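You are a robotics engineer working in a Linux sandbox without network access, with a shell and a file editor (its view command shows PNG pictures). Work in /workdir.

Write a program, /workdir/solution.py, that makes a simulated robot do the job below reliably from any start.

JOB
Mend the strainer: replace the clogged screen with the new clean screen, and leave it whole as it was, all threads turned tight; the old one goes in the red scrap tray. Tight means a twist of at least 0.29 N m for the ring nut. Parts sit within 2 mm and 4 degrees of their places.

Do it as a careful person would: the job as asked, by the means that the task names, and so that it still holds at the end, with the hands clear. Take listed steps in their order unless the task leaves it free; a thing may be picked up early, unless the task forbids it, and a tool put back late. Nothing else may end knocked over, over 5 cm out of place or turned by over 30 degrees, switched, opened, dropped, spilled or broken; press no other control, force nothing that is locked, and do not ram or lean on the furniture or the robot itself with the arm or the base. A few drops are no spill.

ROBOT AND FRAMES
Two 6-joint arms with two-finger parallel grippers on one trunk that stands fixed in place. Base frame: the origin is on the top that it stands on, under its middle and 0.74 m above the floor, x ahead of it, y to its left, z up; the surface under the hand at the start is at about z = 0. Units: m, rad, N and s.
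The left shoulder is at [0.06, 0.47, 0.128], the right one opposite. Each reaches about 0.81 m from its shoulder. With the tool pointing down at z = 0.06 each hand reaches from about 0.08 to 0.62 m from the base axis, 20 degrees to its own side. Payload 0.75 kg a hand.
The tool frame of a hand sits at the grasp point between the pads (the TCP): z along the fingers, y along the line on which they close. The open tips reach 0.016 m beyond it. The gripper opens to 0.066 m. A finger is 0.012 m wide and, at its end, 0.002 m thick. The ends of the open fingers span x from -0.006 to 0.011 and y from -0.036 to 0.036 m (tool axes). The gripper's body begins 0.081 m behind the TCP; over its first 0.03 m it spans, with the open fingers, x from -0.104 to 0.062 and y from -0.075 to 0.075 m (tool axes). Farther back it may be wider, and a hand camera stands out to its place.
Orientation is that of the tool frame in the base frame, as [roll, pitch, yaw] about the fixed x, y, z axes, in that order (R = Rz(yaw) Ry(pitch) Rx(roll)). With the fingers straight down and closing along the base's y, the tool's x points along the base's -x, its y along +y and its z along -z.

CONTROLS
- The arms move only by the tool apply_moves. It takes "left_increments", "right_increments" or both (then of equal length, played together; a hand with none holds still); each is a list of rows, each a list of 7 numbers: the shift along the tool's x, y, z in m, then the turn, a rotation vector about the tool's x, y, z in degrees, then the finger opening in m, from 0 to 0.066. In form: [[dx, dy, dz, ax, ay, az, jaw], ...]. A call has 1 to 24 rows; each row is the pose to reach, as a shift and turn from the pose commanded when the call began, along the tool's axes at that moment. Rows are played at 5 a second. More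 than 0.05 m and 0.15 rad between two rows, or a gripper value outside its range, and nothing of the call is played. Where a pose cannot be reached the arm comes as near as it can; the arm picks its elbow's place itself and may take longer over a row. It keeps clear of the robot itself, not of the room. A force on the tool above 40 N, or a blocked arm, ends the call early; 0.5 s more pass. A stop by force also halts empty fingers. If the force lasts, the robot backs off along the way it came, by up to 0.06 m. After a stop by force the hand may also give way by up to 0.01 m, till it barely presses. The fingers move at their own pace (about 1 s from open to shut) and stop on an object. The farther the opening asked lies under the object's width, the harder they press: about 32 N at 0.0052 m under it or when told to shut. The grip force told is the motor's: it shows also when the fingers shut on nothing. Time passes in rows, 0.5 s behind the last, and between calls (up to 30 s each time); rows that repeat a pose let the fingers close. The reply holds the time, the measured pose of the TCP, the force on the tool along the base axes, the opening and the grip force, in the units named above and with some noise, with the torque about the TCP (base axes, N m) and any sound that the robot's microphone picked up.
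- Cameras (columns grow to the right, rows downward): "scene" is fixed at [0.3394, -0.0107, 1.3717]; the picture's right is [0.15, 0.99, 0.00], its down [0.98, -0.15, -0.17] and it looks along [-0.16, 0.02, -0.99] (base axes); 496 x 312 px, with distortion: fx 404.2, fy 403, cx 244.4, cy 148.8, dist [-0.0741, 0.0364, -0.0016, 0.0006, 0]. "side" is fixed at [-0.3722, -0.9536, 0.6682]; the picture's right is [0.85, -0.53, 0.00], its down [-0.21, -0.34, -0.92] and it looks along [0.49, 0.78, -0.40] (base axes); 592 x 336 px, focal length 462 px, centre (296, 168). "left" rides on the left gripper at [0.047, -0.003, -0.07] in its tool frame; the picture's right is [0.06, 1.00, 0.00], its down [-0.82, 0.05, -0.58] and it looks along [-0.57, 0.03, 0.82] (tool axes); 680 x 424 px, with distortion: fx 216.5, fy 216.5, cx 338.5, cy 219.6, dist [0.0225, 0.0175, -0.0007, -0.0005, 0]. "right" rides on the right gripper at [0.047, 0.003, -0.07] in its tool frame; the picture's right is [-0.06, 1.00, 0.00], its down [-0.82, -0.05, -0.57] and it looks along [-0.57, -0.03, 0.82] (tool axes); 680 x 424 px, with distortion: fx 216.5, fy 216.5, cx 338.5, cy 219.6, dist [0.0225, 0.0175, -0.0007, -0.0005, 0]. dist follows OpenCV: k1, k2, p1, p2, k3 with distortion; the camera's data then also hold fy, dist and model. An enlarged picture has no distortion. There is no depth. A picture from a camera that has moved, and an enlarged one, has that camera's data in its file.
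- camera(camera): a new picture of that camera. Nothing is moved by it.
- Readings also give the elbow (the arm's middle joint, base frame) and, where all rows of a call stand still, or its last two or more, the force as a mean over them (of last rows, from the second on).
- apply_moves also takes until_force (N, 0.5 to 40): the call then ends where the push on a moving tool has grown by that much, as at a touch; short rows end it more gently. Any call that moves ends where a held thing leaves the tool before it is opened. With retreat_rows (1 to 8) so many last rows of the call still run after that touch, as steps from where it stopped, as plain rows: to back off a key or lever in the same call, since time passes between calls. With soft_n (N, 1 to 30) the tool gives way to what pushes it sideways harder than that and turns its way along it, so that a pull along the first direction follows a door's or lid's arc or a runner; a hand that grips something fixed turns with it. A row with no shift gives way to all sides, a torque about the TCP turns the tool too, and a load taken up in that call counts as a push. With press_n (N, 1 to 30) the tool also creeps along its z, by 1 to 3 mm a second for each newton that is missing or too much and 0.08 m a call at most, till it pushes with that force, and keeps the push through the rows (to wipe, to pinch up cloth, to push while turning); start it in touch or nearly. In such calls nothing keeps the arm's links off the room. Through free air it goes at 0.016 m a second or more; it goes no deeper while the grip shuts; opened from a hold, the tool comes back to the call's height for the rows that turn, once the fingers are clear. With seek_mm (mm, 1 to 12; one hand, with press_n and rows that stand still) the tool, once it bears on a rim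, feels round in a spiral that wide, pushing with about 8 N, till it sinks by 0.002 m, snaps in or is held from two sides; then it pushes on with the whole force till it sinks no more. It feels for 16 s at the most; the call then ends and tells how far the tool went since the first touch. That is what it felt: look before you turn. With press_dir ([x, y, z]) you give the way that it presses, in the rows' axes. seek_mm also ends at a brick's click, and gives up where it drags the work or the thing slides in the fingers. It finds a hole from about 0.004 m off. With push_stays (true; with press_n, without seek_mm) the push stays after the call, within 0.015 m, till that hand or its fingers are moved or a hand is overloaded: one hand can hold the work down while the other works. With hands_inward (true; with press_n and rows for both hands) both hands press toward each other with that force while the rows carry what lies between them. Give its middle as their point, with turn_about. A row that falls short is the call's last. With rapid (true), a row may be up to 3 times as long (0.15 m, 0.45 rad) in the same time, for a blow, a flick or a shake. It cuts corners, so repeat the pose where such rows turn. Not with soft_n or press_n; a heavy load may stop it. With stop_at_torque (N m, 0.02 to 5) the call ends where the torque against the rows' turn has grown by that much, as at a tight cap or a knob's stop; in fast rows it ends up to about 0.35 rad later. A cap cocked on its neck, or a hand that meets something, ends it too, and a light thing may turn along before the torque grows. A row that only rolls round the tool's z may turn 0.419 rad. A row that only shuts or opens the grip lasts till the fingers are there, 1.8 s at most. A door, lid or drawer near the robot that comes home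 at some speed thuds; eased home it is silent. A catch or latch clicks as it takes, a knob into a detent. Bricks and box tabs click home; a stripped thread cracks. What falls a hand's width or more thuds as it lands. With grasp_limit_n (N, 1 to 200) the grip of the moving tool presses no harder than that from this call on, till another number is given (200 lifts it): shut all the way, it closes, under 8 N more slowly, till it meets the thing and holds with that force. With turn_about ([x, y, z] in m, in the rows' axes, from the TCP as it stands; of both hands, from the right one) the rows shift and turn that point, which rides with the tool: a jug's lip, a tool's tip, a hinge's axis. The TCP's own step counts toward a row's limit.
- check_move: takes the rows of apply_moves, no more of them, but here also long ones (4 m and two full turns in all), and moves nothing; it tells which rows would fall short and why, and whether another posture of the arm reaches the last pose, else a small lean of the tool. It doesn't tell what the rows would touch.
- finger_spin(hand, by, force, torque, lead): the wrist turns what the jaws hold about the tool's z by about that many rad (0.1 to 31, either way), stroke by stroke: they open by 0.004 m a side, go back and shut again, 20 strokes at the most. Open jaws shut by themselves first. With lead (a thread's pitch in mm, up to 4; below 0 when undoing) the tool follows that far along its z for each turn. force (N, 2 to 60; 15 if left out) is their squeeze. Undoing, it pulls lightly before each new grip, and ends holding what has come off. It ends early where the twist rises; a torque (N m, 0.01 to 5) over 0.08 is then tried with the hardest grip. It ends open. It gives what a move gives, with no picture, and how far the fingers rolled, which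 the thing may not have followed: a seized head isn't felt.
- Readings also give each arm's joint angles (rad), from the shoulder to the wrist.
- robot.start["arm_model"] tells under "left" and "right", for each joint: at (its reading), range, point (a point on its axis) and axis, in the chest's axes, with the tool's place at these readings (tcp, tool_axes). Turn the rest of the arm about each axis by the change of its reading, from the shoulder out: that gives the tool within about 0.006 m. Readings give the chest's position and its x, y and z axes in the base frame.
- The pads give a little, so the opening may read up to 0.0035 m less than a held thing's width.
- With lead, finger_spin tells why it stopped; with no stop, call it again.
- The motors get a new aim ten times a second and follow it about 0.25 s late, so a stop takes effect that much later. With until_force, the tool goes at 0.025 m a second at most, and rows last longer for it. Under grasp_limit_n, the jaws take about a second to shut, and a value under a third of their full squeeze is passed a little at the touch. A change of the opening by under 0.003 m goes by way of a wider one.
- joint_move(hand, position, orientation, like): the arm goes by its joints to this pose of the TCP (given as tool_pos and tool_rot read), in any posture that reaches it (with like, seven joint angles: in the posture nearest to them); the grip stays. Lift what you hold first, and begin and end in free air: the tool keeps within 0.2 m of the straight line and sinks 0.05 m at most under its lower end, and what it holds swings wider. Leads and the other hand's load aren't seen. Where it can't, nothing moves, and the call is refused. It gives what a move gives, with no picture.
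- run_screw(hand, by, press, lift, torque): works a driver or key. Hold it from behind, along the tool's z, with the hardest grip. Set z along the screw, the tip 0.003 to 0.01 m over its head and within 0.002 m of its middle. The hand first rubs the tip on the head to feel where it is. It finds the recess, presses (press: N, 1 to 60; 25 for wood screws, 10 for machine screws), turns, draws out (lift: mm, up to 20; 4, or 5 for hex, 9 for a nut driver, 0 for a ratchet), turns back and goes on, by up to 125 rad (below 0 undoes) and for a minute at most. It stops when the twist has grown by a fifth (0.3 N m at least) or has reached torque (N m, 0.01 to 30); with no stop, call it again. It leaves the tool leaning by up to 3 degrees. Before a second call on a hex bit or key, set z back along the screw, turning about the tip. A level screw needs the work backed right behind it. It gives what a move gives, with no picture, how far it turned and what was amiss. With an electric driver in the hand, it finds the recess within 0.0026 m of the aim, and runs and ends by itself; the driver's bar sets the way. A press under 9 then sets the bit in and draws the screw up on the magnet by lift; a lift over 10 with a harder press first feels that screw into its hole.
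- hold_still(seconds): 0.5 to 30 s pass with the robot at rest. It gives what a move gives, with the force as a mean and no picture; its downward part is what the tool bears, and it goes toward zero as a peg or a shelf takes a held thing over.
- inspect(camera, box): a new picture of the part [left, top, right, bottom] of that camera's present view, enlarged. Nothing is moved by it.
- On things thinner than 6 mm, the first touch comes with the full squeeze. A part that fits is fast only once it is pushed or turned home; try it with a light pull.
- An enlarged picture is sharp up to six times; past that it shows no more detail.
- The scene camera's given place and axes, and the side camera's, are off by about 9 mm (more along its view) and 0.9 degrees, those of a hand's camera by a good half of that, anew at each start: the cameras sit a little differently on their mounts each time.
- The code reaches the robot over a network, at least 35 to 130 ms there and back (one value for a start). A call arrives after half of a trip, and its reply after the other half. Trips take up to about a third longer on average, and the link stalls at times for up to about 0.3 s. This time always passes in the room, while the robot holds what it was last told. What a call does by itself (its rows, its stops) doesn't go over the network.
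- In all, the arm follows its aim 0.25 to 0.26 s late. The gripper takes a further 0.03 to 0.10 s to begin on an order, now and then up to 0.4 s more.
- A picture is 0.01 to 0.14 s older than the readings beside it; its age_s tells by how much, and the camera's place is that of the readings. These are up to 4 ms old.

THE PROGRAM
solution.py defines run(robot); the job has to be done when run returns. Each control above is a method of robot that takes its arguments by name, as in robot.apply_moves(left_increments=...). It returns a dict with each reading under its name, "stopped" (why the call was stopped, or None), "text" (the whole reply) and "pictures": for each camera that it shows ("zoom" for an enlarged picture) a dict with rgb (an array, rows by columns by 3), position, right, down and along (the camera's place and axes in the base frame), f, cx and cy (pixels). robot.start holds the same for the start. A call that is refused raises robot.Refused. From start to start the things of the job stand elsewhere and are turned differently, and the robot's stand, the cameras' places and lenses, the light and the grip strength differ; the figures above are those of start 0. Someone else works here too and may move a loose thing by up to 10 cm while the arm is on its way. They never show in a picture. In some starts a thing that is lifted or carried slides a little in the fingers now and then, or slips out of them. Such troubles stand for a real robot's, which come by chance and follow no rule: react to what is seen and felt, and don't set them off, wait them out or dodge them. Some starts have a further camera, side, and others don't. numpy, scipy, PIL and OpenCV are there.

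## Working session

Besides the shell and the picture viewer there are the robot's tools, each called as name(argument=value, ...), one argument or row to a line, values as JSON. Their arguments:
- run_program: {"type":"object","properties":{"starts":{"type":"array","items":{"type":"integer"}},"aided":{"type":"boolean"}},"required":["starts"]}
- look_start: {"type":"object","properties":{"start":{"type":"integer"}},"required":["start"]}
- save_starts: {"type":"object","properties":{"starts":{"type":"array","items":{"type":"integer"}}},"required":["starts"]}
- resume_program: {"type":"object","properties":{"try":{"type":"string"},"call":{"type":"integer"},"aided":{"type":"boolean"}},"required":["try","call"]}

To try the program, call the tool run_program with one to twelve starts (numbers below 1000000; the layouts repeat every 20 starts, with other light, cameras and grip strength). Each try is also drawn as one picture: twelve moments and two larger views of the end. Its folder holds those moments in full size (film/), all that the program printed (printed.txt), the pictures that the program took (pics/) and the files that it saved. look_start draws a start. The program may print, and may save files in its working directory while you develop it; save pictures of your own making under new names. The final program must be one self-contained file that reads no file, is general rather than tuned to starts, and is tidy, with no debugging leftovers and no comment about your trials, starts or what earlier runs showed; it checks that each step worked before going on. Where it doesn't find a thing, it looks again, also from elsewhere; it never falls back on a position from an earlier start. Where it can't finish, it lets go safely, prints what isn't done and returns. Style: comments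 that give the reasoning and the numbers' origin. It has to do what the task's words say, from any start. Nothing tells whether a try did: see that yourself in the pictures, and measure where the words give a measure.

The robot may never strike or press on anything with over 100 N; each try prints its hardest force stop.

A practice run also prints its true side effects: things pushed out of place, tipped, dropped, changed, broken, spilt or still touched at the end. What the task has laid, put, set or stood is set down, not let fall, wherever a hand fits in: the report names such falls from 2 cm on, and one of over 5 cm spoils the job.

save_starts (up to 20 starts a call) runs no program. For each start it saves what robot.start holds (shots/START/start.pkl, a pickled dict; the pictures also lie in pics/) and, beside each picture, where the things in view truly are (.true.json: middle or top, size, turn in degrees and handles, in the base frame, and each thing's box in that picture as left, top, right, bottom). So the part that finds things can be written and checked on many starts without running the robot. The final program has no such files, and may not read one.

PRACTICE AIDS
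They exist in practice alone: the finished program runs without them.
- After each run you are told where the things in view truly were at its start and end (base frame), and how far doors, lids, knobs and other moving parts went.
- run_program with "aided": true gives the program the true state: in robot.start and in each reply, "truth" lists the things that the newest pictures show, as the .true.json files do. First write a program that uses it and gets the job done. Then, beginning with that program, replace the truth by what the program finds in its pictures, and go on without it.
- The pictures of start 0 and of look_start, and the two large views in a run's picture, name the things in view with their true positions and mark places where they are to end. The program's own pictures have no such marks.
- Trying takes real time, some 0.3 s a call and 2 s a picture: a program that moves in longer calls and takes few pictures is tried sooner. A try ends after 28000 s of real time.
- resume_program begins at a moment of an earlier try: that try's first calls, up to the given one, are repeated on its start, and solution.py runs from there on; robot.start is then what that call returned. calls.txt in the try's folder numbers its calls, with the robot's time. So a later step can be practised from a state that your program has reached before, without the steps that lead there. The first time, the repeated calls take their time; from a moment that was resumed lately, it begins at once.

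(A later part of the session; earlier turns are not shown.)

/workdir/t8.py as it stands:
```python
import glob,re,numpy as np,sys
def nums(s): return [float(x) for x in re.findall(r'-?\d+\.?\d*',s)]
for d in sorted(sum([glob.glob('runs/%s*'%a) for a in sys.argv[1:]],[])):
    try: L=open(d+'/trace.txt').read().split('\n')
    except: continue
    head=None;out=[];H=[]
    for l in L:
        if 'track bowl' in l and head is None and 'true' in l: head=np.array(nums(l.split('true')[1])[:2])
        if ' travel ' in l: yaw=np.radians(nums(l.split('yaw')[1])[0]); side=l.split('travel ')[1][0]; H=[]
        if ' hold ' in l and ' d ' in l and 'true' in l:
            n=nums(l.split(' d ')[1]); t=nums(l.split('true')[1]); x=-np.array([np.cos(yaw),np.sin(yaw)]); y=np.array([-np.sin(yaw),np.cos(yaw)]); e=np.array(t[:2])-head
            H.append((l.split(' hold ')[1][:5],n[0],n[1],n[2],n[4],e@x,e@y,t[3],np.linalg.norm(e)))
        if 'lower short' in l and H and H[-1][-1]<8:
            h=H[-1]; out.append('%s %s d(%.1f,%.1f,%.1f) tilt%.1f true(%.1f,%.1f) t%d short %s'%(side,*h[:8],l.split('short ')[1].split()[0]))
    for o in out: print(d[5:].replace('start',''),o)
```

run_program(
  starts=[12,3,14,15,16,17],
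  aided=true,
)

```text
start 12: the program ran to its end; ended at 633 s after 342 calls; force stops 0; side effects: none; picture: runs/021_start12/film.png
truly, at the start (base frame, m): clean screen middle [0.145, -0.005, 0.028], turned 131.0 degrees; strainer bowl middle [0.3, 0.08, 0.071], turned -90.0 degrees; ring nut middle [0.3, 0.08, 0.046], turned -90.0 degrees; clogged screen middle [0.3, 0.08, 0.066], turned -90.0 degrees; red scrap tray top [0.366, -0.151, 0.004], turned -121.0 degrees; scrap tray middle [0.366, -0.151, 0.018], turned -121.0 degrees; leaflet middle [0.596, 0.112, 0.133], turned -84.0 degrees; descaler tub middle [0.685, -0.165, 0.048], turned -99.0 degrees; sealant bottle middle [0.545, 0.44, 0.051], turned -77.0 degrees; spring tub middle [0.61, -0.37, 0.03], turned -106.0 degrees
truly, at the end (base frame, m): clean screen middle [0.3, 0.08, 0.066], turned -18.0 degrees; strainer bowl middle [0.3, 0.08, 0.071], turned 88.0 degrees; ring nut middle [0.3, 0.08, 0.046], turned -63.0 degrees; clogged screen middle [0.366, -0.15, 0.032], turned -135.0 degrees; red scrap tray top [0.366, -0.151, 0.004], turned -121.0 degrees; scrap tray middle [0.366, -0.151, 0.018], turned -121.0 degrees
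Done: the clean screen is in, the nut is tight and the clogged screen is in the tray.

start 3: the program ran to its end; ended at 699 s after 394 calls; force stops 0; side effects: none; picture: runs/021_start3/film.png
truly, at the start (base frame, m): clean screen middle [0.189, -0.199, 0.028], turned -10.0 degrees; strainer bowl middle [0.15, 0.03, 0.071], turned -90.0 degrees; ring nut middle [0.15, 0.03, 0.046], turned -90.0 degrees; clogged screen middle [0.15, 0.03, 0.066], turned -90.0 degrees; red scrap tray top [0.3, -0.26, 0.004], turned -93.0 degrees; leaflet middle [0.402, 0.056, 0.133], turned -91.0 degrees; spring tub middle [0.46, -0.42, 0.03], turned -106.0 degrees; washer tub middle [0.445, -0.51, 0.022], turned -109.0 degrees; hose tails carton middle [0.55, -0.49, 0.03], turned -86.0 degrees; gaskets carton middle [0.555, -0.34, 0.025], turned -93.0 degrees; scrap tray middle [0.3, -0.26, 0.018], turned -93.0 degrees; descaler tub middle [0.535, -0.215, 0.048], turned -99.0 degrees; sealant bottle middle [0.395, 0.39, 0.051], turned -77.0 degrees; oil bottle middle [0.52, 0.345, 0.061], turned -79.0 degrees
truly, at the end (base frame, m): clean screen middle [0.15, 0.03, 0.066], turned 6.0 degrees; strainer bowl middle [0.15, 0.03, 0.071], turned -91.0 degrees; ring nut middle [0.15, 0.03, 0.046], turned 114.0 degrees; clogged screen middle [0.301, -0.26, 0.032], turned 14.0 degrees; red scrap tray top [0.3, -0.26, 0.004], turned -93.0 degrees; scrap tray middle [0.3, -0.26, 0.018], turned -93.0 degrees; sealant bottle middle [0.395, 0.39, 0.051], turned -77.0 degrees; o-ring tub middle [0.39, 0.475, 0.028], turned -74.0 degrees; leaflet middle [0.402, 0.056, 0.133], turned -91.0 degrees; spring tub middle [0.46, -0.42, 0.03], turned -106.0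 degrees; oil bottle middle [0.52, 0.345, 0.061], turned -79.0 degrees; washer tub middle [0.445, -0.51, 0.022], turned -109.0 degrees; descaler tub middle [0.535, -0.215, 0.048], turned -99.0 degrees; returns carton middle [0.525, 0.5, 0.05], turned -93.0 degrees
Done: the clean screen is in, the nut is tight and the clogged screen is in the tray.

start 14: the program ran to its end; ended at 783 s after 475 calls; force stops 0; side effects: none; picture: runs/021_start14/film.png
truly, at the start (base frame, m): clean screen middle [0.072, 0.088, 0.028], turned 154.0 degrees; strainer bowl middle [0.2, 0.08, 0.071], turned -90.0 degrees; ring nut middle [0.2, 0.08, 0.046], turned -90.0 degrees; clogged screen middle [0.2, 0.08, 0.066], turned -90.0 degrees; red scrap tray top [0.35, -0.21, 0.004], turned -93.0 degrees; leaflet middle [0.379, 0.161, 0.133], turned -98.0 degrees; scrap tray middle [0.35, -0.21, 0.018], turned -93.0 degrees; sealant bottle middle [0.445, 0.44, 0.051], turned -77.0 degrees; descaler tub middle [0.585, -0.165, 0.048], turned -99.0 degrees; oil bottle middle [0.57, 0.395, 0.061], turned -79.0 degrees; o-ring tub middle [0.44, 0.525, 0.028], turned -74.0 degrees; spring tub middle [0.51, -0.37, 0.03], turned -106.0 degrees; gaskets carton middle [0.605, -0.29, 0.025], turned -93.0 degrees; returns carton middle [0.575, 0.55, 0.05], turned -93.0 degrees
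truly, at the end (base frame, m): clean screen middle [0.2, 0.08, 0.066], turned -86.0 degrees; strainer bowl middle [0.2, 0.08, 0.071], turned 101.0 degrees; ring nut middle [0.2, 0.08, 0.046], turned -36.0 degrees; clogged screen middle [0.35, -0.209, 0.032], turned 120.0 degrees; red scrap tray top [0.35, -0.21, 0.004], turned -93.0 degrees; leaflet middle [0.379, 0.161, 0.133], turned -98.0 degrees; scrap tray middle [0.35, -0.21, 0.018], turned -93.0 degrees; sealant bottle middle [0.445, 0.44, 0.051], turned -77.0 degrees; spring tub middle [0.51, -0.37, 0.03], turned -106.0 degrees; washer tub middle [0.495, -0.46, 0.022], turned -109.0 degrees
Done: the clean screen is in, the nut is tight and the clogged screen is in the tray.

start 15: the program ran to its end; ended at 681 s after 394 calls; force stops 0; side effects: none; picture: runs/021_start15/film.png
truly, at the start (base frame, m): clean screen middle [0.24, 0.136, 0.028], turned -107.0 degrees; strainer bowl middle [0.25, 0.03, 0.071], turned -90.0 degrees; ring nut middle [0.25, 0.03, 0.046], turned -90.0 degrees; clogged screen middle [0.25, 0.03, 0.066], turned -90.0 degrees; red scrap tray top [0.232, -0.119, 0.004], turned -169.0 degrees; leaflet middle [0.467, 0.043, 0.133], turned -92.0 degrees; scrap tray middle [0.232, -0.119, 0.018], turned -169.0 degrees; sealant bottle middle [0.495, 0.39, 0.051], turned -77.0 degrees; oil bottle middle [0.62, 0.345, 0.061], turned -79.0 degrees; o-ring tub middle [0.49, 0.475, 0.028], turned -74.0 degrees
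truly, at the end (base frame, m): clean screen middle [0.25, 0.03, 0.066], turned -166.0 degrees; strainer bowl middle [0.25, 0.029, 0.071], turned 106.0 degrees; ring nut middle [0.25, 0.03, 0.046], turned -36.0 degrees; clogged screen middle [0.234, -0.119, 0.032], turned 60.0 degrees; red scrap tray top [0.232, -0.119, 0.004], turned -169.0 degrees; scrap tray middle [0.232, -0.119, 0.018], turned -169.0 degrees; sealant bottle middle [0.495, 0.39, 0.051], turned -77.0 degrees; leaflet middle [0.467, 0.043, 0.133], turned -92.0 degrees; o-ring tub middle [0.49, 0.475, 0.028], turned -74.0 degrees
Done: the clean screen is in, the nut is tight and the clogged screen is in the tray.

start 16: the program ran to its end; ended at 661 s after 361 calls; force stops 0; side effects: none; picture: runs/021_start16/film.png
truly, at the start (base frame, m): clean screen middle [0.185, -0.058, 0.028], turned 97.0 degrees; strainer bowl middle [0.2, 0.08, 0.071], turned -90.0 degrees; ring nut middle [0.2, 0.08, 0.046], turned -90.0 degrees; clogged screen middle [0.2, 0.08, 0.066], turned -90.0 degrees; red scrap tray top [0.35, -0.21, 0.004], turned -93.0 degrees; scrap tray middle [0.35, -0.21, 0.018], turned -93.0 degrees; leaflet middle [0.504, 0.128, 0.133], turned -100.0 degrees; descaler tub middle [0.585, -0.165, 0.048], turned -99.0 degrees; spring tub middle [0.51, -0.37, 0.03], turned -106.0 degrees; gaskets carton middle [0.605, -0.29, 0.025], turned -93.0 degrees; washer tub middle [0.495, -0.46, 0.022], turned -109.0 degrees; sealant bottle middle [0.445, 0.44, 0.051], turned -77.0 degrees
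truly, at the end (base frame, m): clean screen middle [0.2, 0.079, 0.066], turned -84.0 degrees; strainer bowl middle [0.2, 0.08, 0.071], turned 90.0 degrees; ring nut middle [0.2, 0.08, 0.046], turned -41.0 degrees; clogged screen middle [0.351, -0.21, 0.032], turned 20.0 degrees; red scrap tray top [0.35, -0.21, 0.004], turned -93.0 degrees; scrap tray middle [0.35, -0.21, 0.018], turned -93.0 degrees; sealant bottle middle [0.445, 0.44, 0.051], turned -77.0 degrees; leaflet middle [0.504, 0.128, 0.133], turned -100.0 degrees; spring tub middle [0.51, -0.37, 0.03], turned -106.0 degrees; o-ring tub middle [0.44, 0.525, 0.028], turned -74.0 degrees; washer tub middle [0.495, -0.46, 0.022], turned -109.0 degrees; oil bottle middle [0.57, 0.395, 0.061], turned -79.0 degrees
Done: the clean screen is in, the nut is tight and the clogged screen is in the tray.

start 17: the program ran to its end; ended at 705 s after 404 calls; force stops 0; side effects: none; picture: runs/021_start17/film.png
truly, at the start (base frame, m): clean screen middle [0.214, 0.049, 0.028], turned -105.0 degrees; strainer bowl middle [0.3, 0.08, 0.071], turned -90.0 degrees; ring nut middle [0.3, 0.08, 0.046], turned -90.0 degrees; clogged screen middle [0.3, 0.08, 0.066], turned -90.0 degrees; red scrap tray top [0.356, -0.083, 0.004], turned 58.0 degrees; scrap tray middle [0.356, -0.083, 0.018], turned 58.0 degrees; leaflet middle [0.571, 0.12, 0.133], turned -91.0 degrees; sealant bottle middle [0.545, 0.44, 0.051], turned -77.0 degrees
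truly, at the end (base frame, m): clean screen middle [0.3, 0.08, 0.066], turned 79.0 degrees; strainer bowl middle [0.3, 0.08, 0.071], turned 88.0 degrees; ring nut middle [0.3, 0.08, 0.046], turned -11.0 degrees; clogged screen middle [0.356, -0.08, 0.032], turned -135.0 degrees; red scrap tray top [0.356, -0.083, 0.004], turned 58.0 degrees; scrap tray middle [0.356, -0.083, 0.018], turned 58.0 degrees
Done: the clean screen is in, the nut is tight and the clogged screen is in the tray.
```

```bash
cd /workdir; python3 sm.py 021; python3 t8.py 021
```

```text
021_start12 t=633 cal=44 grip=24 sights<3:4/35 short=0.1 -1.9 -0.9 0.4 wind=['0.6 0.7 turns 3.16'] travelmiss=11
   holdmax [1.1, 0.4, 1.1, 0.3, 0.2, 0.1] bad>.3: [] NONE: []
   ring ['[-0.  54.1 74. ]', '[103.3 111.  125.9]']
021_start14 t=782 cal=44 grip=30 sights<3:20/43 short=0.2 -0.2 -1.4 -0.2 wind=['0.6 0.71 turns 3.13'] travelmiss=13
   holdmax [1.8, 0.8, 1.2, 0.4, 0.3, 0.1] bad>.3: ['73:clean=0.43'] NONE: ['1:recog:bowl', '2:recog:bowl', '4:search:', '6:search:', '8:search:', '10:search:', '12:search:']
   ring ['[31.8 58.2 85.9]', '[ 94.  103.5 114.8]']
021_start15 t=681 cal=44 grip=32 sights<3:2/46 short=1.3 -0.6 -0.6 0.3 wind=['0.6 0.66 turns 3.12'] travelmiss=8
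   holdmax [1.7, 0.6, 1.5, 0.4, 0.3, 0.0] bad>.3: ['50:clean=0.43'] NONE: ['14:track:clean', '32:recog:clean']
   ring ['[-0.  49.2 87.9]', '[101.4 108.7 118.9]']
021_start16 t=661 cal=44 grip=33 sights<3:0/34 short=-0.1 -1.0 -0.0 -0.1 wind=['0.6 0.6 turns 3.11'] travelmiss=8
   holdmax [1.1, 0.6, 1.0, 0.7, 0.2, 0.0] bad>.3: [] NONE: []
   ring ['[-0.  55.1 95.5]', '[ 93.  105.6 120.3]']
021_start17 t=705 cal=44 grip=34 sights<3:5/36 short=1.7 -0.0 -0.7 4.8 0.4 wind=['0.6 0.69 turns 3.03'] travelmiss=10
   holdmax [0.8, 0.9, 1.6, 0.6, 0.2, 0.1] bad>.3: [] NONE: []
   ring ['[25.6 50.3 83.4]', '[ 79.8  92.1 107.9]']
021_start3 t=699 cal=44 grip=33 sights<3:3/35 short=-0.0 0.4 0.0 -0.2 wind=['0.6 0.69 turns 3.16'] travelmiss=10
   holdmax [1.4, 0.5, 1.6, 0.2, 0.3, 0.0] bad>.3: ['15:scrap=0.32', '17:clean=0.42', '34:scrap=0.40', '36:clean=0.44', '54:clean=0.41'] NONE: ['12:recog:scrap', '13:recog:scrap', '33:recog:scrap']
   ring ['[-0.  51.9 66. ]', '[ 79.9 107.1 117. ]']
021_12 l clean d(1.1,-0.2,-0.7) tilt0.2 true(0.0,0.0) t1 short -0.9
021_12 l bowl  d(0.3,0.2,-0.5) tilt0.0 true(0.0,0.0) t0 short 0.4
021_14 l clean d(1.8,0.2,-1.0) tilt0.3 true(-1.0,-1.0) t0 short -1.4
021_14 l bowl  d(0.0,0.0,0.0) tilt-0.0 true(0.0,0.0) t0 short -0.2
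021_15 l clean d(0.8,0.1,-0.3) tilt0.1 true(0.0,0.0) t1 short -0.6
021_15 l bowl  d(-1.1,-0.2,0.1) tilt-0.3 true(0.0,0.0) t1 short 0.3
021_16 l clean d(1.1,-0.0,-1.0) tilt0.2 true(-1.0,-0.2) t1 short -0.0
021_16 l bowl  d(-0.7,-0.4,0.3) tilt-0.1 true(-0.2,1.0) t1 short -0.1
021_17 l clean d(0.8,-0.0,-0.0) tilt0.2 true(0.0,0.0) t1 short -0.7
021_17 l bowl  d(-0.0,-0.0,0.6) tilt-0.0 true(0.9,0.5) t1 short 4.8
021_17 l bowl  d(-0.2,0.6,0.3) tilt-0.1 true(0.0,0.0) t0 short 0.4
021_3 r clean d(1.4,-0.1,-0.8) tilt0.3 true(-1.0,0.2) t0 short 0.0
021_3 r bowl  d(0.8,0.2,0.7) tilt0.1 true(-1.2,-0.7) t1 short -0.2
```

run_program(
  starts=[18,19,20,21,22,23,24,25,26,27,28,29],
  aided=true,
)

```text
start 18: the program ran to its end; ended at 694 s after 370 calls; force stops 0; side effects: none; picture: runs/022_start18/film.png
truly, at the start (base frame, m): clean screen middle [0.208, -0.108, 0.028], turned 136.0 degrees; strainer bowl middle [0.3, 0.08, 0.071], turned -90.0 degrees; ring nut middle [0.3, 0.08, 0.046], turned -90.0 degrees; clogged screen middle [0.3, 0.08, 0.066], turned -90.0 degrees; red scrap tray top [0.322, -0.131, 0.004], turned 178.0 degrees; scrap tray middle [0.322, -0.131, 0.018], turned 178.0 degrees; leaflet middle [0.524, 0.175, 0.133], turned -89.0 degrees; descaler tub middle [0.685, -0.165, 0.048], turned -99.0 degrees; sealant bottle middle [0.545, 0.44, 0.051], turned -77.0 degrees; spring tub middle [0.61, -0.37, 0.03], turned -106.0 degrees
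truly, at the end (base frame, m): clean screen middle [0.3, 0.079, 0.066], turned -179.0 degrees; strainer bowl middle [0.3, 0.08, 0.071], turned -89.0 degrees; ring nut middle [0.3, 0.08, 0.046], turned 151.0 degrees; clogged screen middle [0.322, -0.131, 0.032], turned 60.0 degrees; red scrap tray top [0.322, -0.131, 0.004], turned 178.0 degrees; scrap tray middle [0.322, -0.131, 0.018], turned 178.0 degrees; leaflet middle [0.524, 0.175, 0.133], turned -89.0 degrees
Done: the clean screen is in, the nut is tight and the clogged screen is in the tray.

start 19: the program ran to its end; ended at 721 s after 387 calls; force stops 0; side effects: none; picture: runs/022_start19/film.png
truly, at the start (base frame, m): clean screen middle [0.211, -0.177, 0.028], turned -130.0 degrees; strainer bowl middle [0.3, 0.08, 0.071], turned -90.0 degrees; ring nut middle [0.3, 0.08, 0.046], turned -90.0 degrees; clogged screen middle [0.3, 0.08, 0.066], turned -90.0 degrees; red scrap tray top [0.45, -0.21, 0.004], turned -93.0 degrees; scrap tray middle [0.45, -0.21, 0.018], turned -93.0 degrees; leaflet middle [0.594, 0.128, 0.133], turned -91.0 degrees; spring tub middle [0.61, -0.37, 0.03], turned -106.0 degrees; descaler tub middle [0.685, -0.165, 0.048], turned -99.0 degrees; sealant bottle middle [0.545, 0.44, 0.051], turned -77.0 degrees
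truly, at the end (base frame, m): clean screen middle [0.3, 0.08, 0.066], turned -177.0 degrees; strainer bowl middle [0.3, 0.08, 0.071], turned 89.0 degrees; ring nut middle [0.3, 0.08, 0.046], turned -9.0 degrees; clogged screen middle [0.451, -0.21, 0.032], turned 15.0 degrees; red scrap tray top [0.45, -0.21, 0.004], turned -93.0 degrees; scrap tray middle [0.45, -0.21, 0.018], turned -93.0 degrees
Done: the clean screen is in, the nut is tight and the clogged screen is in the tray.

start 20: the program ran to its end; ended at 718 s after 374 calls; force stops 0; side effects: none; picture: runs/022_start20/film.png
truly, at the start (base frame, m): clean screen middle [0.196, -0.054, 0.028], turned -141.0 degrees; strainer bowl middle [0.2, 0.08, 0.071], turned -90.0 degrees; ring nut middle [0.2, 0.08, 0.046], turned -90.0 degrees; clogged screen middle [0.2, 0.08, 0.066], turned -90.0 degrees; red scrap tray top [0.35, -0.21, 0.004], turned -93.0 degrees; leaflet middle [0.398, 0.099, 0.133], turned -89.0 degrees; scrap tray middle [0.35, -0.21, 0.018], turned -93.0 degrees; descaler tub middle [0.585, -0.165, 0.048], turned -99.0 degrees; spring tub middle [0.51, -0.37, 0.03], turned -106.0 degrees; sealant bottle middle [0.445, 0.44, 0.051], turned -77.0 degrees; gaskets carton middle [0.605, -0.29, 0.025], turned -93.0 degrees; oil bottle middle [0.57, 0.395, 0.061], turned -79.0 degrees; washer tub middle [0.495, -0.46, 0.022], turned -109.0 degrees; o-ring tub middle [0.44, 0.525, 0.028], turned -74.0 degrees
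truly, at the end (base frame, m): clean screen middle [0.2, 0.08, 0.066], turned 142.0 degrees; strainer bowl middle [0.2, 0.08, 0.071], turned -90.0 degrees; ring nut middle [0.2, 0.08, 0.046], turned 162.0 degrees; clogged screen middle [0.35, -0.209, 0.032], turned 120.0 degrees; red scrap tray top [0.35, -0.21, 0.004], turned -93.0 degrees; scrap tray middle [0.35, -0.21, 0.018], turned -93.0 degrees; leaflet middle [0.398, 0.099, 0.133], turned -89.0 degrees; sealant bottle middle [0.445, 0.44, 0.051], turned -77.0 degrees; spring tub middle [0.51, -0.37, 0.03], turned -106.0 degrees; o-ring tub middle [0.44, 0.525, 0.028], turned -74.0 degrees; washer tub middle [0.495, -0.46, 0.022], turned -109.0 degrees
Done: the clean screen is in, the nut is tight and the clogged screen is in the tray.

start 21: the program ran to its end; ended at 703 s after 360 calls; force stops 0; side effects: none; picture: runs/022_start21/film.png
truly, at the start (base frame, m): clean screen middle [0.11, -0.044, 0.028], turned 11.0 degrees; strainer bowl middle [0.2, 0.08, 0.071], turned -90.0 degrees; ring nut middle [0.2, 0.08, 0.046], turned -90.0 degrees; clogged screen middle [0.2, 0.08, 0.066], turned -90.0 degrees; red scrap tray top [0.141, -0.176, 0.004], turned -98.0 degrees; leaflet middle [0.395, 0.039, 0.133], turned -81.0 degrees; scrap tray middle [0.141, -0.176, 0.018], turned -98.0 degrees; descaler tub middle [0.585, -0.165, 0.048], turned -99.0 degrees; sealant bottle middle [0.445, 0.44, 0.051], turned -77.0 degrees; spring tub middle [0.51, -0.37, 0.03], turned -106.0 degrees
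truly, at the end (base frame, m): clean screen middle [0.2, 0.08, 0.066], turned -139.0 degrees; strainer bowl middle [0.2, 0.08, 0.071], turned -90.0 degrees; ring nut middle [0.2, 0.08, 0.046], turned 144.0 degrees; clogged screen middle [0.143, -0.175, 0.032], turned 150.0 degrees; red scrap tray top [0.141, -0.176, 0.004], turned -98.0 degrees; scrap tray middle [0.141, -0.176, 0.018], turned -98.0 degrees; sealant bottle middle [0.445, 0.44, 0.051], turned -77.0 degrees; leaflet middle [0.395, 0.039, 0.133], turned -81.0 degrees; spring tub middle [0.51, -0.37, 0.03], turned -106.0 degrees; o-ring tub middle [0.44, 0.525, 0.028], turned -74.0 degrees; washer tub middle [0.495, -0.46, 0.022], turned -109.0 degrees
Done: the clean screen is in, the nut is tight and the clogged screen is in the tray.

start 22: the program ran to its end; ended at 705 s after 384 calls; force stops 0; side effects: none; picture: runs/022_start22/film.png
truly, at the start (base frame, m): clean screen middle [0.103, 0.044, 0.028], turned -46.0 degrees; strainer bowl middle [0.2, 0.08, 0.071], turned -90.0 degrees; ring nut middle [0.2, 0.08, 0.046], turned -90.0 degrees; clogged screen middle [0.2, 0.08, 0.066], turned -90.0 degrees; red scrap tray top [0.35, -0.21, 0.004], turned -93.0 degrees; leaflet middle [0.476, 0.137, 0.133], turned -86.0 degrees; scrap tray middle [0.35, -0.21, 0.018], turned -93.0 degrees; descaler tub middle [0.585, -0.165, 0.048], turned -99.0 degrees; sealant bottle middle [0.445, 0.44, 0.051], turned -77.0 degrees; spring tub middle [0.51, -0.37, 0.03], turned -106.0 degrees; gaskets carton middle [0.605, -0.29, 0.025], turned -93.0 degrees; oil bottle middle [0.57, 0.395, 0.061], turned -79.0 degrees; o-ring tub middle [0.44, 0.525, 0.028], turned -74.0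 degrees; washer tub middle [0.495, -0.46, 0.022], turned -109.0 degrees
truly, at the end (base frame, m): clean screen middle [0.2, 0.08, 0.066], turned -61.0 degrees; strainer bowl middle [0.2, 0.079, 0.071], turned -91.0 degrees; ring nut middle [0.2, 0.08, 0.046], turned 169.0 degrees; clogged screen middle [0.349, -0.21, 0.032], turned 165.0 degrees; red scrap tray top [0.35, -0.21, 0.004], turned -93.0 degrees; scrap tray middle [0.35, -0.21, 0.018], turned -93.0 degrees; sealant bottle middle [0.445, 0.44, 0.051], turned -77.0 degrees; leaflet middle [0.476, 0.137, 0.133], turned -86.0 degrees; spring tub middle [0.51, -0.37, 0.03], turned -106.0 degrees; o-ring tub middle [0.44, 0.525, 0.028], turned -74.0 degrees; washer tub middle [0.495, -0.46, 0.022], turned -109.0 degrees
Done: the clean screen is in, the nut is tight and the clogged screen is in the tray.

start 23: the program ran to its end; ended at 672 s after 355 calls; force stops 0; side effects: none; picture: runs/022_start23/film.png
truly, at the start (base frame, m): clean screen middle [0.189, -0.199, 0.028], turned -10.0 degrees; strainer bowl middle [0.15, 0.03, 0.071], turned -90.0 degrees; ring nut middle [0.15, 0.03, 0.046], turned -90.0 degrees; clogged screen middle [0.15, 0.03, 0.066], turned -90.0 degrees; red scrap tray top [0.3, -0.26, 0.004], turned -93.0 degrees; leaflet middle [0.402, 0.056, 0.133], turned -91.0 degrees; scrap tray middle [0.3, -0.26, 0.018], turned -93.0 degrees; descaler tub middle [0.535, -0.215, 0.048], turned -99.0 degrees; spring tub middle [0.46, -0.42, 0.03], turned -106.0 degrees; gaskets carton middle [0.555, -0.34, 0.025], turned -93.0 degrees; washer tub middle [0.445, -0.51, 0.022], turned -109.0 degrees; hose tails carton middle [0.55, -0.49, 0.03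], turned -86.0 degrees; sealant bottle middle [0.395, 0.39, 0.051], turned -77.0 degrees; oil bottle middle [0.52, 0.345, 0.061], turned -79.0 degrees
truly, at the end (base frame, m): clean screen middle [0.15, 0.03, 0.066], turned -174.0 degrees; strainer bowl middle [0.15, 0.03, 0.071], turned -89.0 degrees; ring nut middle [0.15, 0.03, 0.046], turned 126.0 degrees; clogged screen middle [0.3, -0.259, 0.032], turned 14.0 degrees; red scrap tray top [0.3, -0.26, 0.004], turned -93.0 degrees; scrap tray middle [0.3, -0.26, 0.018], turned -93.0 degrees; sealant bottle middle [0.395, 0.39, 0.051], turned -77.0 degrees; o-ring tub middle [0.39, 0.475, 0.028], turned -74.0 degrees; leaflet middle [0.402, 0.056, 0.133], turned -91.0 degrees; spring tub middle [0.46, -0.42, 0.03], turned -106.0 degrees; oil bottle middle [0.52, 0.345, 0.061], turned -79.0 degrees; grease tin middle [0.38, 0.57, 0.024], turned -71.0 degrees; washer tub middle [0.445, -0.51, 0.022], turned -109.0 degrees; descaler tub middle [0.535, -0.215, 0.048], turned -99.0 degrees
Done: the clean screen is in, the nut is tight and the clogged screen is in the tray.

start 24: the program ran to its end; ended at 551 s after 353 calls; force stops 16, the hardest at 40 N; side effects: none; picture: runs/022_start24/film.png
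truly, at the start (base frame, m): clean screen middle [0.155, -0.116, 0.028], turned 64.0 degrees; strainer bowl middle [0.2, 0.08, 0.071], turned -90.0 degrees; ring nut middle [0.2, 0.08, 0.046], turned -90.0 degrees; clogged screen middle [0.2, 0.08, 0.066], turned -90.0 degrees; red scrap tray top [0.35, -0.21, 0.004], turned -93.0 degrees; leaflet middle [0.483, 0.119, 0.133], turned -88.0 degrees; scrap tray middle [0.35, -0.21, 0.018], turned -93.0 degrees; descaler tub middle [0.585, -0.165, 0.048], turned -99.0 degrees; spring tub middle [0.51, -0.37, 0.03], turned -106.0 degrees; gaskets carton middle [0.605, -0.29, 0.025], turned -93.0 degrees; washer tub middle [0.495, -0.46, 0.022], turned -109.0 degrees; sealant bottle middle [0.445, 0.44, 0.051], turned -77.0 degrees; oil bottle middle [0.57, 0.395, 0.061], turned -79.0 degrees; hose tails carton middle [0.6, -0.44, 0.03], turned -86.0 degrees
truly, at the end (base frame, m): clean screen middle [0.155, -0.116, 0.028], turned 64.0 degrees; strainer bowl middle [0.079, 0.173, 0.029], turned -104.0 degrees; ring nut middle [0.079, 0.174, 0.009], turned 166.0 degrees; clogged screen middle [0.35, -0.209, 0.032], turned 165.0 degrees; red scrap tray top [0.35, -0.21, 0.004], turned -93.0 degrees; scrap tray middle [0.35, -0.21, 0.018], turned -93.0 degrees; sealant bottle middle [0.445, 0.44, 0.051], turned -77.0 degrees; leaflet middle [0.483, 0.119, 0.133], turned -88.0 degrees; spring tub middle [0.51, -0.37, 0.03], turned -106.0 degrees; o-ring tub middle [0.44, 0.525, 0.028], turned -74.0 degrees; washer tub middle [0.495, -0.46, 0.022], turned -109.0 degrees
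Trying again: the left arm was stopped: stopped in row 3 (left hand): the force on the tool passed its limit at 40 N (the readings are from after the stop); the commanded pose is now the measured one.
Trying again: the left arm was stopped: stopped in row 6 (left hand): the force on the tool passed its limit at 40 N (the readings are from after the stop); the commanded pose is now the measured one.
Trying again: the left arm was stopped: stopped in row 5 (left hand): the force on the tool passed its limit at 40 N (the readings are from after the stop); the commanded pose is now the measured one.
Trying again: the left arm was stopped: stopped in row 7 (left hand): the force on the tool passed its limit at 40 N (the readings are from after the stop); the commanded pose is now the measured one.
Stopped, as too many mishaps. Not done: the clean screen is not known to be seated; the ring nut has not been tightened on it.

start 25: the program ran to its end; ended at 732 s after 379 calls; force stops 0; side effects: none; picture: runs/022_start25/film.png
truly, at the start (base frame, m): clean screen middle [0.117, -0.081, 0.028], turned -134.0 degrees; strainer bowl middle [0.2, 0.03, 0.071], turned -90.0 degrees; ring nut middle [0.2, 0.03, 0.046], turned -90.0 degrees; clogged screen middle [0.2, 0.03, 0.066], turned -90.0 degrees; red scrap tray top [0.35, -0.26, 0.004], turned -93.0 degrees; leaflet middle [0.355, 0.079, 0.133], turned -88.0 degrees; scrap tray middle [0.35, -0.26, 0.018], turned -93.0 degrees; spring tub middle [0.51, -0.42, 0.03], turned -106.0 degrees; descaler tub middle [0.585, -0.215, 0.048], turned -99.0 degrees; gaskets carton middle [0.605, -0.34, 0.025], turned -93.0 degrees; washer tub middle [0.495, -0.51, 0.022], turned -109.0 degrees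; hose tails carton middle [0.6, -0.49, 0.03], turned -86.0 degrees
truly, at the end (base frame, m): clean screen middle [0.2, 0.03, 0.066], turned -120.0 degrees; strainer bowl middle [0.2, 0.03, 0.071], turned -93.0 degrees; ring nut middle [0.2, 0.03, 0.046], turned 122.0 degrees; clogged screen middle [0.352, -0.257, 0.032], turned 46.0 degrees; red scrap tray top [0.35, -0.26, 0.004], turned -93.0 degrees; scrap tray middle [0.35, -0.26, 0.018], turned -93.0 degrees; leaflet middle [0.355, 0.079, 0.133], turned -88.0 degrees; sealant bottle middle [0.445, 0.39, 0.051], turned -77.0 degrees; o-ring tub middle [0.44, 0.475, 0.028], turned -74.0 degrees; spring tub middle [0.51, -0.42, 0.03], turned -106.0 degrees
Done: the clean screen is in, the nut is tight and the clogged screen is in the tray.

start 26: the program ran to its end; ended at 715 s after 396 calls; force stops 0; side effects: none; picture: runs/022_start26/film.png
truly, at the start (base frame, m): clean screen middle [0.278, -0.011, 0.028], turned 174.0 degrees; strainer bowl middle [0.2, 0.08, 0.071], turned -90.0 degrees; ring nut middle [0.2, 0.08, 0.046], turned -90.0 degrees; clogged screen middle [0.2, 0.08, 0.066], turned -90.0 degrees; red scrap tray top [0.35, -0.21, 0.004], turned -93.0 degrees; leaflet middle [0.477, 0.121, 0.133], turned -105.0 degrees; scrap tray middle [0.35, -0.21, 0.018], turned -93.0 degrees; sealant bottle middle [0.445, 0.44, 0.051], turned -77.0 degrees; oil bottle middle [0.57, 0.395, 0.061], turned -79.0 degrees; descaler tub middle [0.585, -0.165, 0.048], turned -99.0 degrees; spring tub middle [0.51, -0.37, 0.03], turned -106.0 degrees
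truly, at the end (base frame, m): clean screen middle [0.2, 0.08, 0.066], turned 0.0 degrees; strainer bowl middle [0.2, 0.08, 0.071], turned 90.0 degrees; ring nut middle [0.2, 0.08, 0.046], turned -6.0 degrees; clogged screen middle [0.35, -0.211, 0.032], turned 64.0 degrees; red scrap tray top [0.35, -0.21, 0.004], turned -93.0 degrees; scrap tray middle [0.35, -0.21, 0.018], turned -93.0 degrees; sealant bottle middle [0.445, 0.44, 0.051], turned -77.0 degrees; leaflet middle [0.477, 0.121, 0.133], turned -105.0 degrees; o-ring tub middle [0.44, 0.525, 0.028], turned -74.0 degrees; spring tub middle [0.51, -0.37, 0.03], turned -106.0 degrees
Done: the clean screen is in, the nut is tight and the clogged screen is in the tray.

start 27: the program ran to its end; ended at 698 s after 373 calls; force stops 0; side effects: none; picture: runs/022_start27/film.png
truly, at the start (base frame, m): clean screen middle [0.15, -0.126, 0.028], turned -91.0 degrees; strainer bowl middle [0.2, 0.08, 0.071], turned -90.0 degrees; ring nut middle [0.2, 0.08, 0.046], turned -90.0 degrees; clogged screen middle [0.2, 0.08, 0.066], turned -90.0 degrees; red scrap tray top [0.35, -0.21, 0.004], turned -93.0 degrees; scrap tray middle [0.35, -0.21, 0.018], turned -93.0 degrees; leaflet middle [0.413, 0.121, 0.133], turned -95.0 degrees; spring tub middle [0.51, -0.37, 0.03], turned -106.0 degrees; descaler tub middle [0.585, -0.165, 0.048], turned -99.0 degrees; gaskets carton middle [0.605, -0.29, 0.025], turned -93.0 degrees; washer tub middle [0.495, -0.46, 0.022], turned -109.0 degrees; hose tails carton middle [0.6, -0.44, 0.03], turned -86.0 degrees; sealant bottle middle [0.445, 0.44, 0.051], turned -77.0 degrees
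truly, at the end (base frame, m): clean screen middle [0.2, 0.08, 0.066], turned -16.0 degrees; strainer bowl middle [0.2, 0.079, 0.071], turned -91.0 degrees; ring nut middle [0.2, 0.08, 0.046], turned -177.0 degrees; clogged screen middle [0.35, -0.21, 0.032], turned 120.0 degrees; red scrap tray top [0.35, -0.21, 0.004], turned -93.0 degrees; scrap tray middle [0.35, -0.21, 0.018], turned -93.0 degrees; leaflet middle [0.413, 0.121, 0.133], turned -95.0 degrees; sealant bottle middle [0.445, 0.44, 0.051], turned -77.0 degrees; spring tub middle [0.51, -0.37, 0.03], turned -106.0 degrees; o-ring tub middle [0.44, 0.525, 0.028], turned -74.0 degrees; washer tub middle [0.495, -0.46, 0.022], turned -109.0 degrees
Done: the clean screen is in, the nut is tight and the clogged screen is in the tray.

start 28: the program ran to its end; ended at 557 s after 336 calls; force stops 0; side effects: none; picture: runs/022_start28/film.png
truly, at the start (base frame, m): clean screen middle [0.099, -0.02, 0.028], turned -94.0 degrees; strainer bowl middle [0.2, 0.08, 0.071], turned -90.0 degrees; ring nut middle [0.2, 0.08, 0.046], turned -90.0 degrees; clogged screen middle [0.2, 0.08, 0.066], turned -90.0 degrees; red scrap tray top [0.35, -0.21, 0.004], turned -93.0 degrees; leaflet middle [0.385, 0.178, 0.133], turned -98.0 degrees; scrap tray middle [0.35, -0.21, 0.018], turned -93.0 degrees; descaler tub middle [0.585, -0.165, 0.048], turned -99.0 degrees; spring tub middle [0.51, -0.37, 0.03], turned -106.0 degrees; sealant bottle middle [0.445, 0.44, 0.051], turned -77.0 degrees; gaskets carton middle [0.605, -0.29, 0.025], turned -93.0 degrees; oil bottle middle [0.57, 0.395, 0.061], turned -79.0 degrees; washer tub middle [0.495, -0.46, 0.022], turned -109.0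 degrees
truly, at the end (base frame, m): clean screen middle [0.099, -0.02, 0.028], turned -94.0 degrees; strainer bowl middle [0.079, 0.177, 0.029], turned -90.0 degrees; ring nut middle [0.079, 0.178, 0.009], turned 177.0 degrees; clogged screen middle [0.349, -0.21, 0.032], turned 135.0 degrees; red scrap tray top [0.35, -0.21, 0.004], turned -93.0 degrees; leaflet middle [0.385, 0.178, 0.133], turned -98.0 degrees; scrap tray middle [0.35, -0.21, 0.018], turned -93.0 degrees; sealant bottle middle [0.445, 0.44, 0.051], turned -77.0 degrees; spring tub middle [0.51, -0.37, 0.03], turned -106.0 degrees; oil bottle middle [0.57, 0.395, 0.061], turned -79.0 degrees
Trying again: the clean screen has moved.
Trying again: the clean screen has moved.
Trying again: the clean screen has moved.
Trying again: the clean screen has moved.
Stopped, as too many mishaps. Not done: the clean screen is not known to be seated; the ring nut has not been tightened on it.

start 29: the program ran to its end; ended at 732 s after 376 calls; force stops 0; side effects: none; picture: runs/022_start29/film.png
truly, at the start (base frame, m): clean screen middle [0.047, 0.092, 0.028], turned -39.0 degrees; strainer bowl middle [0.2, 0.08, 0.071], turned -90.0 degrees; ring nut middle [0.2, 0.08, 0.046], turned -90.0 degrees; clogged screen middle [0.2, 0.08, 0.066], turned -90.0 degrees; red scrap tray top [0.35, -0.21, 0.004], turned -93.0 degrees; scrap tray middle [0.35, -0.21, 0.018], turned -93.0 degrees; leaflet middle [0.385, 0.132, 0.133], turned -100.0 degrees; descaler tub middle [0.585, -0.165, 0.048], turned -99.0 degrees; spring tub middle [0.51, -0.37, 0.03], turned -106.0 degrees; sealant bottle middle [0.445, 0.44, 0.051], turned -77.0 degrees; gaskets carton middle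 [0.605, -0.29, 0.025], turned -93.0 degrees; oil bottle middle [0.57, 0.395, 0.061], turned -79.0 degrees; washer tub middle [0.495, -0.46, 0.022], turned -109.0 degrees; o-ring tub middle [0.44, 0.525, 0.028], turned -74.0 degrees
truly, at the end (base frame, m): clean screen middle [0.2, 0.08, 0.066], turned 96.0 degrees; strainer bowl middle [0.2, 0.08, 0.071], turned -90.0 degrees; ring nut middle [0.2, 0.08, 0.046], turned 158.0 degrees; clogged screen middle [0.35, -0.209, 0.032], turned 112.0 degrees; red scrap tray top [0.35, -0.21, 0.004], turned -93.0 degrees; leaflet middle [0.385, 0.132, 0.133], turned -100.0 degrees; scrap tray middle [0.35, -0.21, 0.018], turned -93.0 degrees; sealant bottle middle [0.445, 0.44, 0.051], turned -77.0 degrees; spring tub middle [0.51, -0.37, 0.03], turned -106.0 degrees; o-ring tub middle [0.44, 0.525, 0.028], turned -74.0 degrees; washer tub middle [0.495, -0.46, 0.022], turned -109.0 degrees; oil bottle middle [0.57, 0.395, 0.061], turned -79.0 degrees
Done: the clean screen is in, the nut is tight and the clogged screen is in the tray.
```

```bash
cd /workdir; python3 sm.py 022 | grep -v "^   ring\|holdmax" ; echo; grep -n "seat_clean" runs/022_start24/trace.txt | head -3; awk '/== seat_clean/{f=1} f' runs/022_start24/trace.txt | head -40 | cut -c1-220
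```

```text
022_start18 t=694 cal=44 grip=29 sights<3:0/33 short=-0.1 0.5 -1.3 0.2 wind=['0.6 0.62 turns 3.02'] travelmiss=13
022_start19 t=720 cal=44 grip=33 sights<3:12/39 short=1.8 0.3 1.8 0.4 wind=['0.6 0.6 turns 3.02'] travelmiss=7
022_start20 t=718 cal=44 grip=30 sights<3:1/36 short=0.3 -1.1 -0.5 0.6 wind=['0.6 0.69 turns 3.03'] travelmiss=13
022_start21 t=703 cal=44 grip=34 sights<3:0/34 short=-0.3 -1.4 -0.6 0.5 wind=['0.6 0.65 turns 3.09'] travelmiss=8
022_start22 t=705 cal=44 grip=34 sights<3:6/35 short=-0.2 -2.6 -0.3 -0.1 wind=['0.6 0.64 turns 3.04'] travelmiss=8
022_start23 t=672 cal=44 grip=33 sights<3:0/34 short=-0.8 0.8 9.6 -0.1 0.2 wind=['0.6 0.62 turns 3.16'] travelmiss=10
022_start24 t=551 cal=44 grip=30 sights<3:0/17 short=-0.2 -0.2 wind=[] travelmiss=8
    355 #198 STOP stopped in row 3 (left hand): the force on the tool passed its limit at 40 N (the readings are from after the stop); the commanded pose is now the measured 
    355 #198 PRINT Trying again: the left arm was stopped: stopped in row 3 (left hand): the force on the tool passed its limit at 40 N (the readings are from after the stop)
    366 #207 STOP stopped in row 6 (left hand): the force on the tool passed its limit at 40 N (the readings are from after the stop); the commanded pose is now the measured 
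    366 #207 PRINT Trying again: the left arm was stopped: stopped in row 6 (left hand): the force on the tool passed its limit at 40 N (the readings are from after the stop)
022_start25 t=732 cal=44 grip=33 sights<3:0/35 short=-0.8 6.6 13.5 6.3 1.9 1.6 wind=['0.6 0.6 turns 3.15'] travelmiss=7
022_start26 t=715 cal=44 grip=24 sights<3:1/34 short=0.2 -3.1 0.0 0.4 wind=['0.6 0.64 turns 3.03'] travelmiss=12
022_start27 t=698 cal=44 grip=33 sights<3:1/35 short=0.0 -2.8 -0.7 -0.0 wind=['0.6 0.73 turns 3.02'] travelmiss=6
022_start28 t=557 cal=44 grip=33 sights<3:0/17 short=-0.7 -1.3 wind=[] travelmiss=8
    360 #195 PRINT Trying again: the clean screen has moved.
    373 #204 PRINT Trying again: the clean screen has moved.
    385 #213 PRINT Trying again: the clean screen has moved.
    398 #222 PRINT Trying again: the clean screen has moved.
022_start29 t=732 cal=44 grip=33 sights<3:0/34 short=-0.1 -0.6 -0.6 0.5 wind=['0.6 0.66 turns 3.03'] travelmiss=8

139:342 #192 == seat_clean
148:362 #203 == seat_clean
155:372 #212 == seat_clean
342 #192 == seat_clean
342 #193 [46] cand clean s [[153.0, -125.0]] true [ 155. -116.   28.] 0
342 #194 [47] recog clean s [ 151.8 -120.4   27.7] 1 bad 0.11 true [ 155. -116.   28.] 0
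348 #195 travel right [ 200. -300.  300.] yaw -0 pitch 0 miss [ 2.2  1.4 -1.5]
353 #196 travel left [ 151.8 -120.3   93.8] yaw -90 pitch 10 miss [-3.3 -0.7  8.3]
353 #197 [48] track clean s d [-3.7 -0.2 -0.6] [-0.2  0.1  0.3] at [ 148.1 -120.6   27.2] bad 0.04 true [ 155. -116.   28.] 0
355 #198 STOP stopped in row 3 (left hand): the force on the tool passed its limit at 40 N (the readings are from after the stop); the commanded pose is now the measured one
355 #198 PRINT Trying again: the left arm was stopped: stopped in row 3 (left hand): the force on the tool passed its limit at 40 N (the readings are from after the stop); the commanded pose is now the measured one.
355 #198 == recover
362 #203 == seat_clean
362 #204 [49] cand clean s [] true [ 155. -116.   28.] 0
362 #205 [50] cand clean s [[149.0, -121.0]] true [ 155. -116.   28.] 0
362 #206 [51] recog clean s [ 148.5 -121.9   29.4] 0 bad 0.09 true [ 155. -116.   28.] 0
366 #207 STOP stopped in row 6 (left hand): the force on the tool passed its limit at 40 N (the readings are from after the stop); the commanded pose is now the measured one
366 #207 PRINT Trying again: the left arm was stopped: stopped in row 6 (left hand): the force on the tool passed its limit at 40 N (the readings are from after the stop); the commanded pose is now the measured one.
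366 #207 == recover
372 #212 == seat_clean
372 #213 [52] cand clean s [[148.0, -116.0]] true [ 155. -116.   28.] 0
372 #214 [53] recog clean s NONE bad 0.56 true [ 155. -116.   28.] 0
372 #215 [54] cand clean s [[149.0, -119.0]] true [ 155. -116.   28.] 0
372 #216 [55] recog clean s [ 148.4 -120.1   27.1] 1 bad 0.02 true [ 155. -116.   28.] 0
377 #217 STOP stopped in row 5 (left hand): the force on the tool passed its limit at 40 N (the readings are from after the stop); the commanded pose is now the measured one
377 #217 PRINT Trying again: the left arm was stopped: stopped in row 5 (left hand): the force on the tool passed its limit at 40 N (the readings are from after the stop); the commanded pose is now the measured one.
377 #217 == recover
384 #222 == seat_clean
384 #223 [56] cand clean s [[148.0, -118.0]] true [ 155. -116.   28.] 0
384 #224 [57] recog clean s NONE bad 0.67 true [ 155. -116.   28.] 0
384 #225 [58] cand clean s [[149.0, -121.0]] true [ 155. -116.   28.] 0
384 #226 [59] recog clean s [ 149.  -121.2   28.8] 0 bad 0.06 true [ 155. -116.   28.] 0
389 #227 STOP stopped in row 7 (left hand): the force on the tool passed its limit at 40 N (the readings are from after the stop); the commanded pose is now the measured one
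389 #227 PRINT Trying again: the left arm was stopped: stopped in row 7 (left hand): the force on the tool passed its limit at 40 N (the readings are from after the stop); the commanded pose is now the measured one.
389 #227 == recover
396 #232 == seat_clean
396 #233 [60] cand clean s [[146.0, -119.0]] true [ 155. -116.   28.] 0
396 #234 [61] recog clean s NONE bad 0.75 true [ 155. -116.   28.] 0
396 #235 [62] cand clean s [[148.0, -119.0]] true [ 155. -116.   28.] 0
396 #236 [63] recog clean s [ 148.8 -120.    27.1] 1 bad 0.08 true [ 155. -116.   28.] 0
402 #237 STOP stopped in row 7 (left hand): the force on the tool passed its limit at 40 N (the readings are from after the stop); the commanded pose is now the measured one
402 #237 PRINT Trying again: the left arm was stopped: stopped in row 7 (left hand): the force on the tool passed its limit at 40 N (the readings are from after the stop); the commanded pose is now the measured one.
402 #237 == recover
```

```bash
cd /workdir && awk '/== seat_clean/{f=1} f' runs/022_start28/trace.txt | head -30 | cut -c1-220; grep "clean" runs/022_start28/trace.txt | head -12 | cut -c1-200
```

```text
349 #190 == seat_clean
349 #191 [54] cand clean s [[112.0, -11.0]] true [ 99. -20.  28.] 0
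349 #192 [55] recog clean s [110.3  -7.   27.7] 1 bad 0.13 true [ 99. -20.  28.] 0
355 #193 travel right [ 200. -300.  300.] yaw -0 pitch 0 miss [ 2.8  0.9 -2.2]
360 #194 travel left [110.2  -7.   93.7] yaw -0 pitch 0 miss [-0.7 -0.7  5.6]
360 #195 [56] track clean s d [-24.7 -16.   -1.6] [ 0.  -0.4  1. ] at [ 85.6 -23.   26.1] bad 0.35 true [ 99. -20.  28.] 0
360 #195 PRINT Trying again: the clean screen has moved.
360 #195 == recover
368 #200 == seat_clean
368 #201 [57] cand clean s [[111.0, -10.0]] true [ 99. -20.  28.] 0
368 #202 [58] recog clean s [110.4  -7.   27.7] 1 bad 0.13 true [ 99. -20.  28.] 0
373 #203 travel left [110.3  -7.   93.7] yaw -0 pitch 0 miss [-0.1 -0.4 -1. ]
373 #204 [59] track clean s d [-24.3 -16.5  -1.4] [ 0.1 -0.4  0.8] at [ 86.  -23.5  26.4] bad 0.36 true [ 99. -20.  28.] 0
373 #204 PRINT Trying again: the clean screen has moved.
373 #204 == recover
380 #209 == seat_clean
380 #210 [60] cand clean s [[113.0, -11.0]] true [ 99. -20.  28.] 0
380 #211 [61] recog clean s [110.3  -7.   27.7] 1 bad 0.14 true [ 99. -20.  28.] 0
385 #212 travel left [110.3  -7.   93.7] yaw -0 pitch 0 miss [ 0.2 -1.5 -3. ]
385 #213 [62] track clean s d [-24.5 -15.9  -1.6] [-0.  -0.5  0.2] at [ 85.8 -22.9  26.1] bad 0.36 true [ 99. -20.  28.] 0
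385 #213 PRINT Trying again: the clean screen has moved.
385 #213 == recover
392 #218 == seat_clean
392 #219 [63] cand clean s [[113.0, -11.0]] true [ 99. -20.  28.] 0
392 #220 [64] recog clean s [110.3  -7.   27.7] 1 bad 0.14 true [ 99. -20.  28.] 0
398 #221 travel left [110.3  -7.   93.7] yaw -0 pitch 0 miss [ 0.2  0.7 -3.2]
398 #222 [65] track clean s d [-24.4 -16.1  -1.7] [-0.  -0.4 -0. ] at [ 85.9 -23.2  26.1] bad 0.37 true [ 99. -20.  28.] 0
398 #222 PRINT Trying again: the clean screen has moved.
398 #222 == recover
405 #227 == seat_clean
58 #48 [20] cand clean s [[113.0, -11.0]] true [ 99. -20.  28.] 0
58 #49 [21] recog clean s [110.3  -7.   27.7] 1 bad 0.14 true [ 99. -20.  28.] 0
230 #124 [35] cand clean s [[112.0, -11.0]] true [ 99. -20.  28.] 0
230 #125 [36] recog clean s [110.3  -7.   27.7] 1 bad 0.13 true [ 99. -20.  28.] 0
349 #190 == seat_clean
349 #191 [54] cand clean s [[112.0, -11.0]] true [ 99. -20.  28.] 0
349 #192 [55] recog clean s [110.3  -7.   27.7] 1 bad 0.13 true [ 99. -20.  28.] 0
360 #195 [56] track clean s d [-24.7 -16.   -1.6] [ 0.  -0.4  1. ] at [ 85.6 -23.   26.1] bad 0.35 true [ 99. -20.  28.] 0
360 #195 PRINT Trying again: the clean screen has moved.
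368 #200 == seat_clean
368 #201 [57] cand clean s [[111.0, -10.0]] true [ 99. -20.  28.] 0
368 #202 [58] recog clean s [110.4  -7.   27.7] 1 bad 0.13 true [ 99. -20.  28.] 0
```

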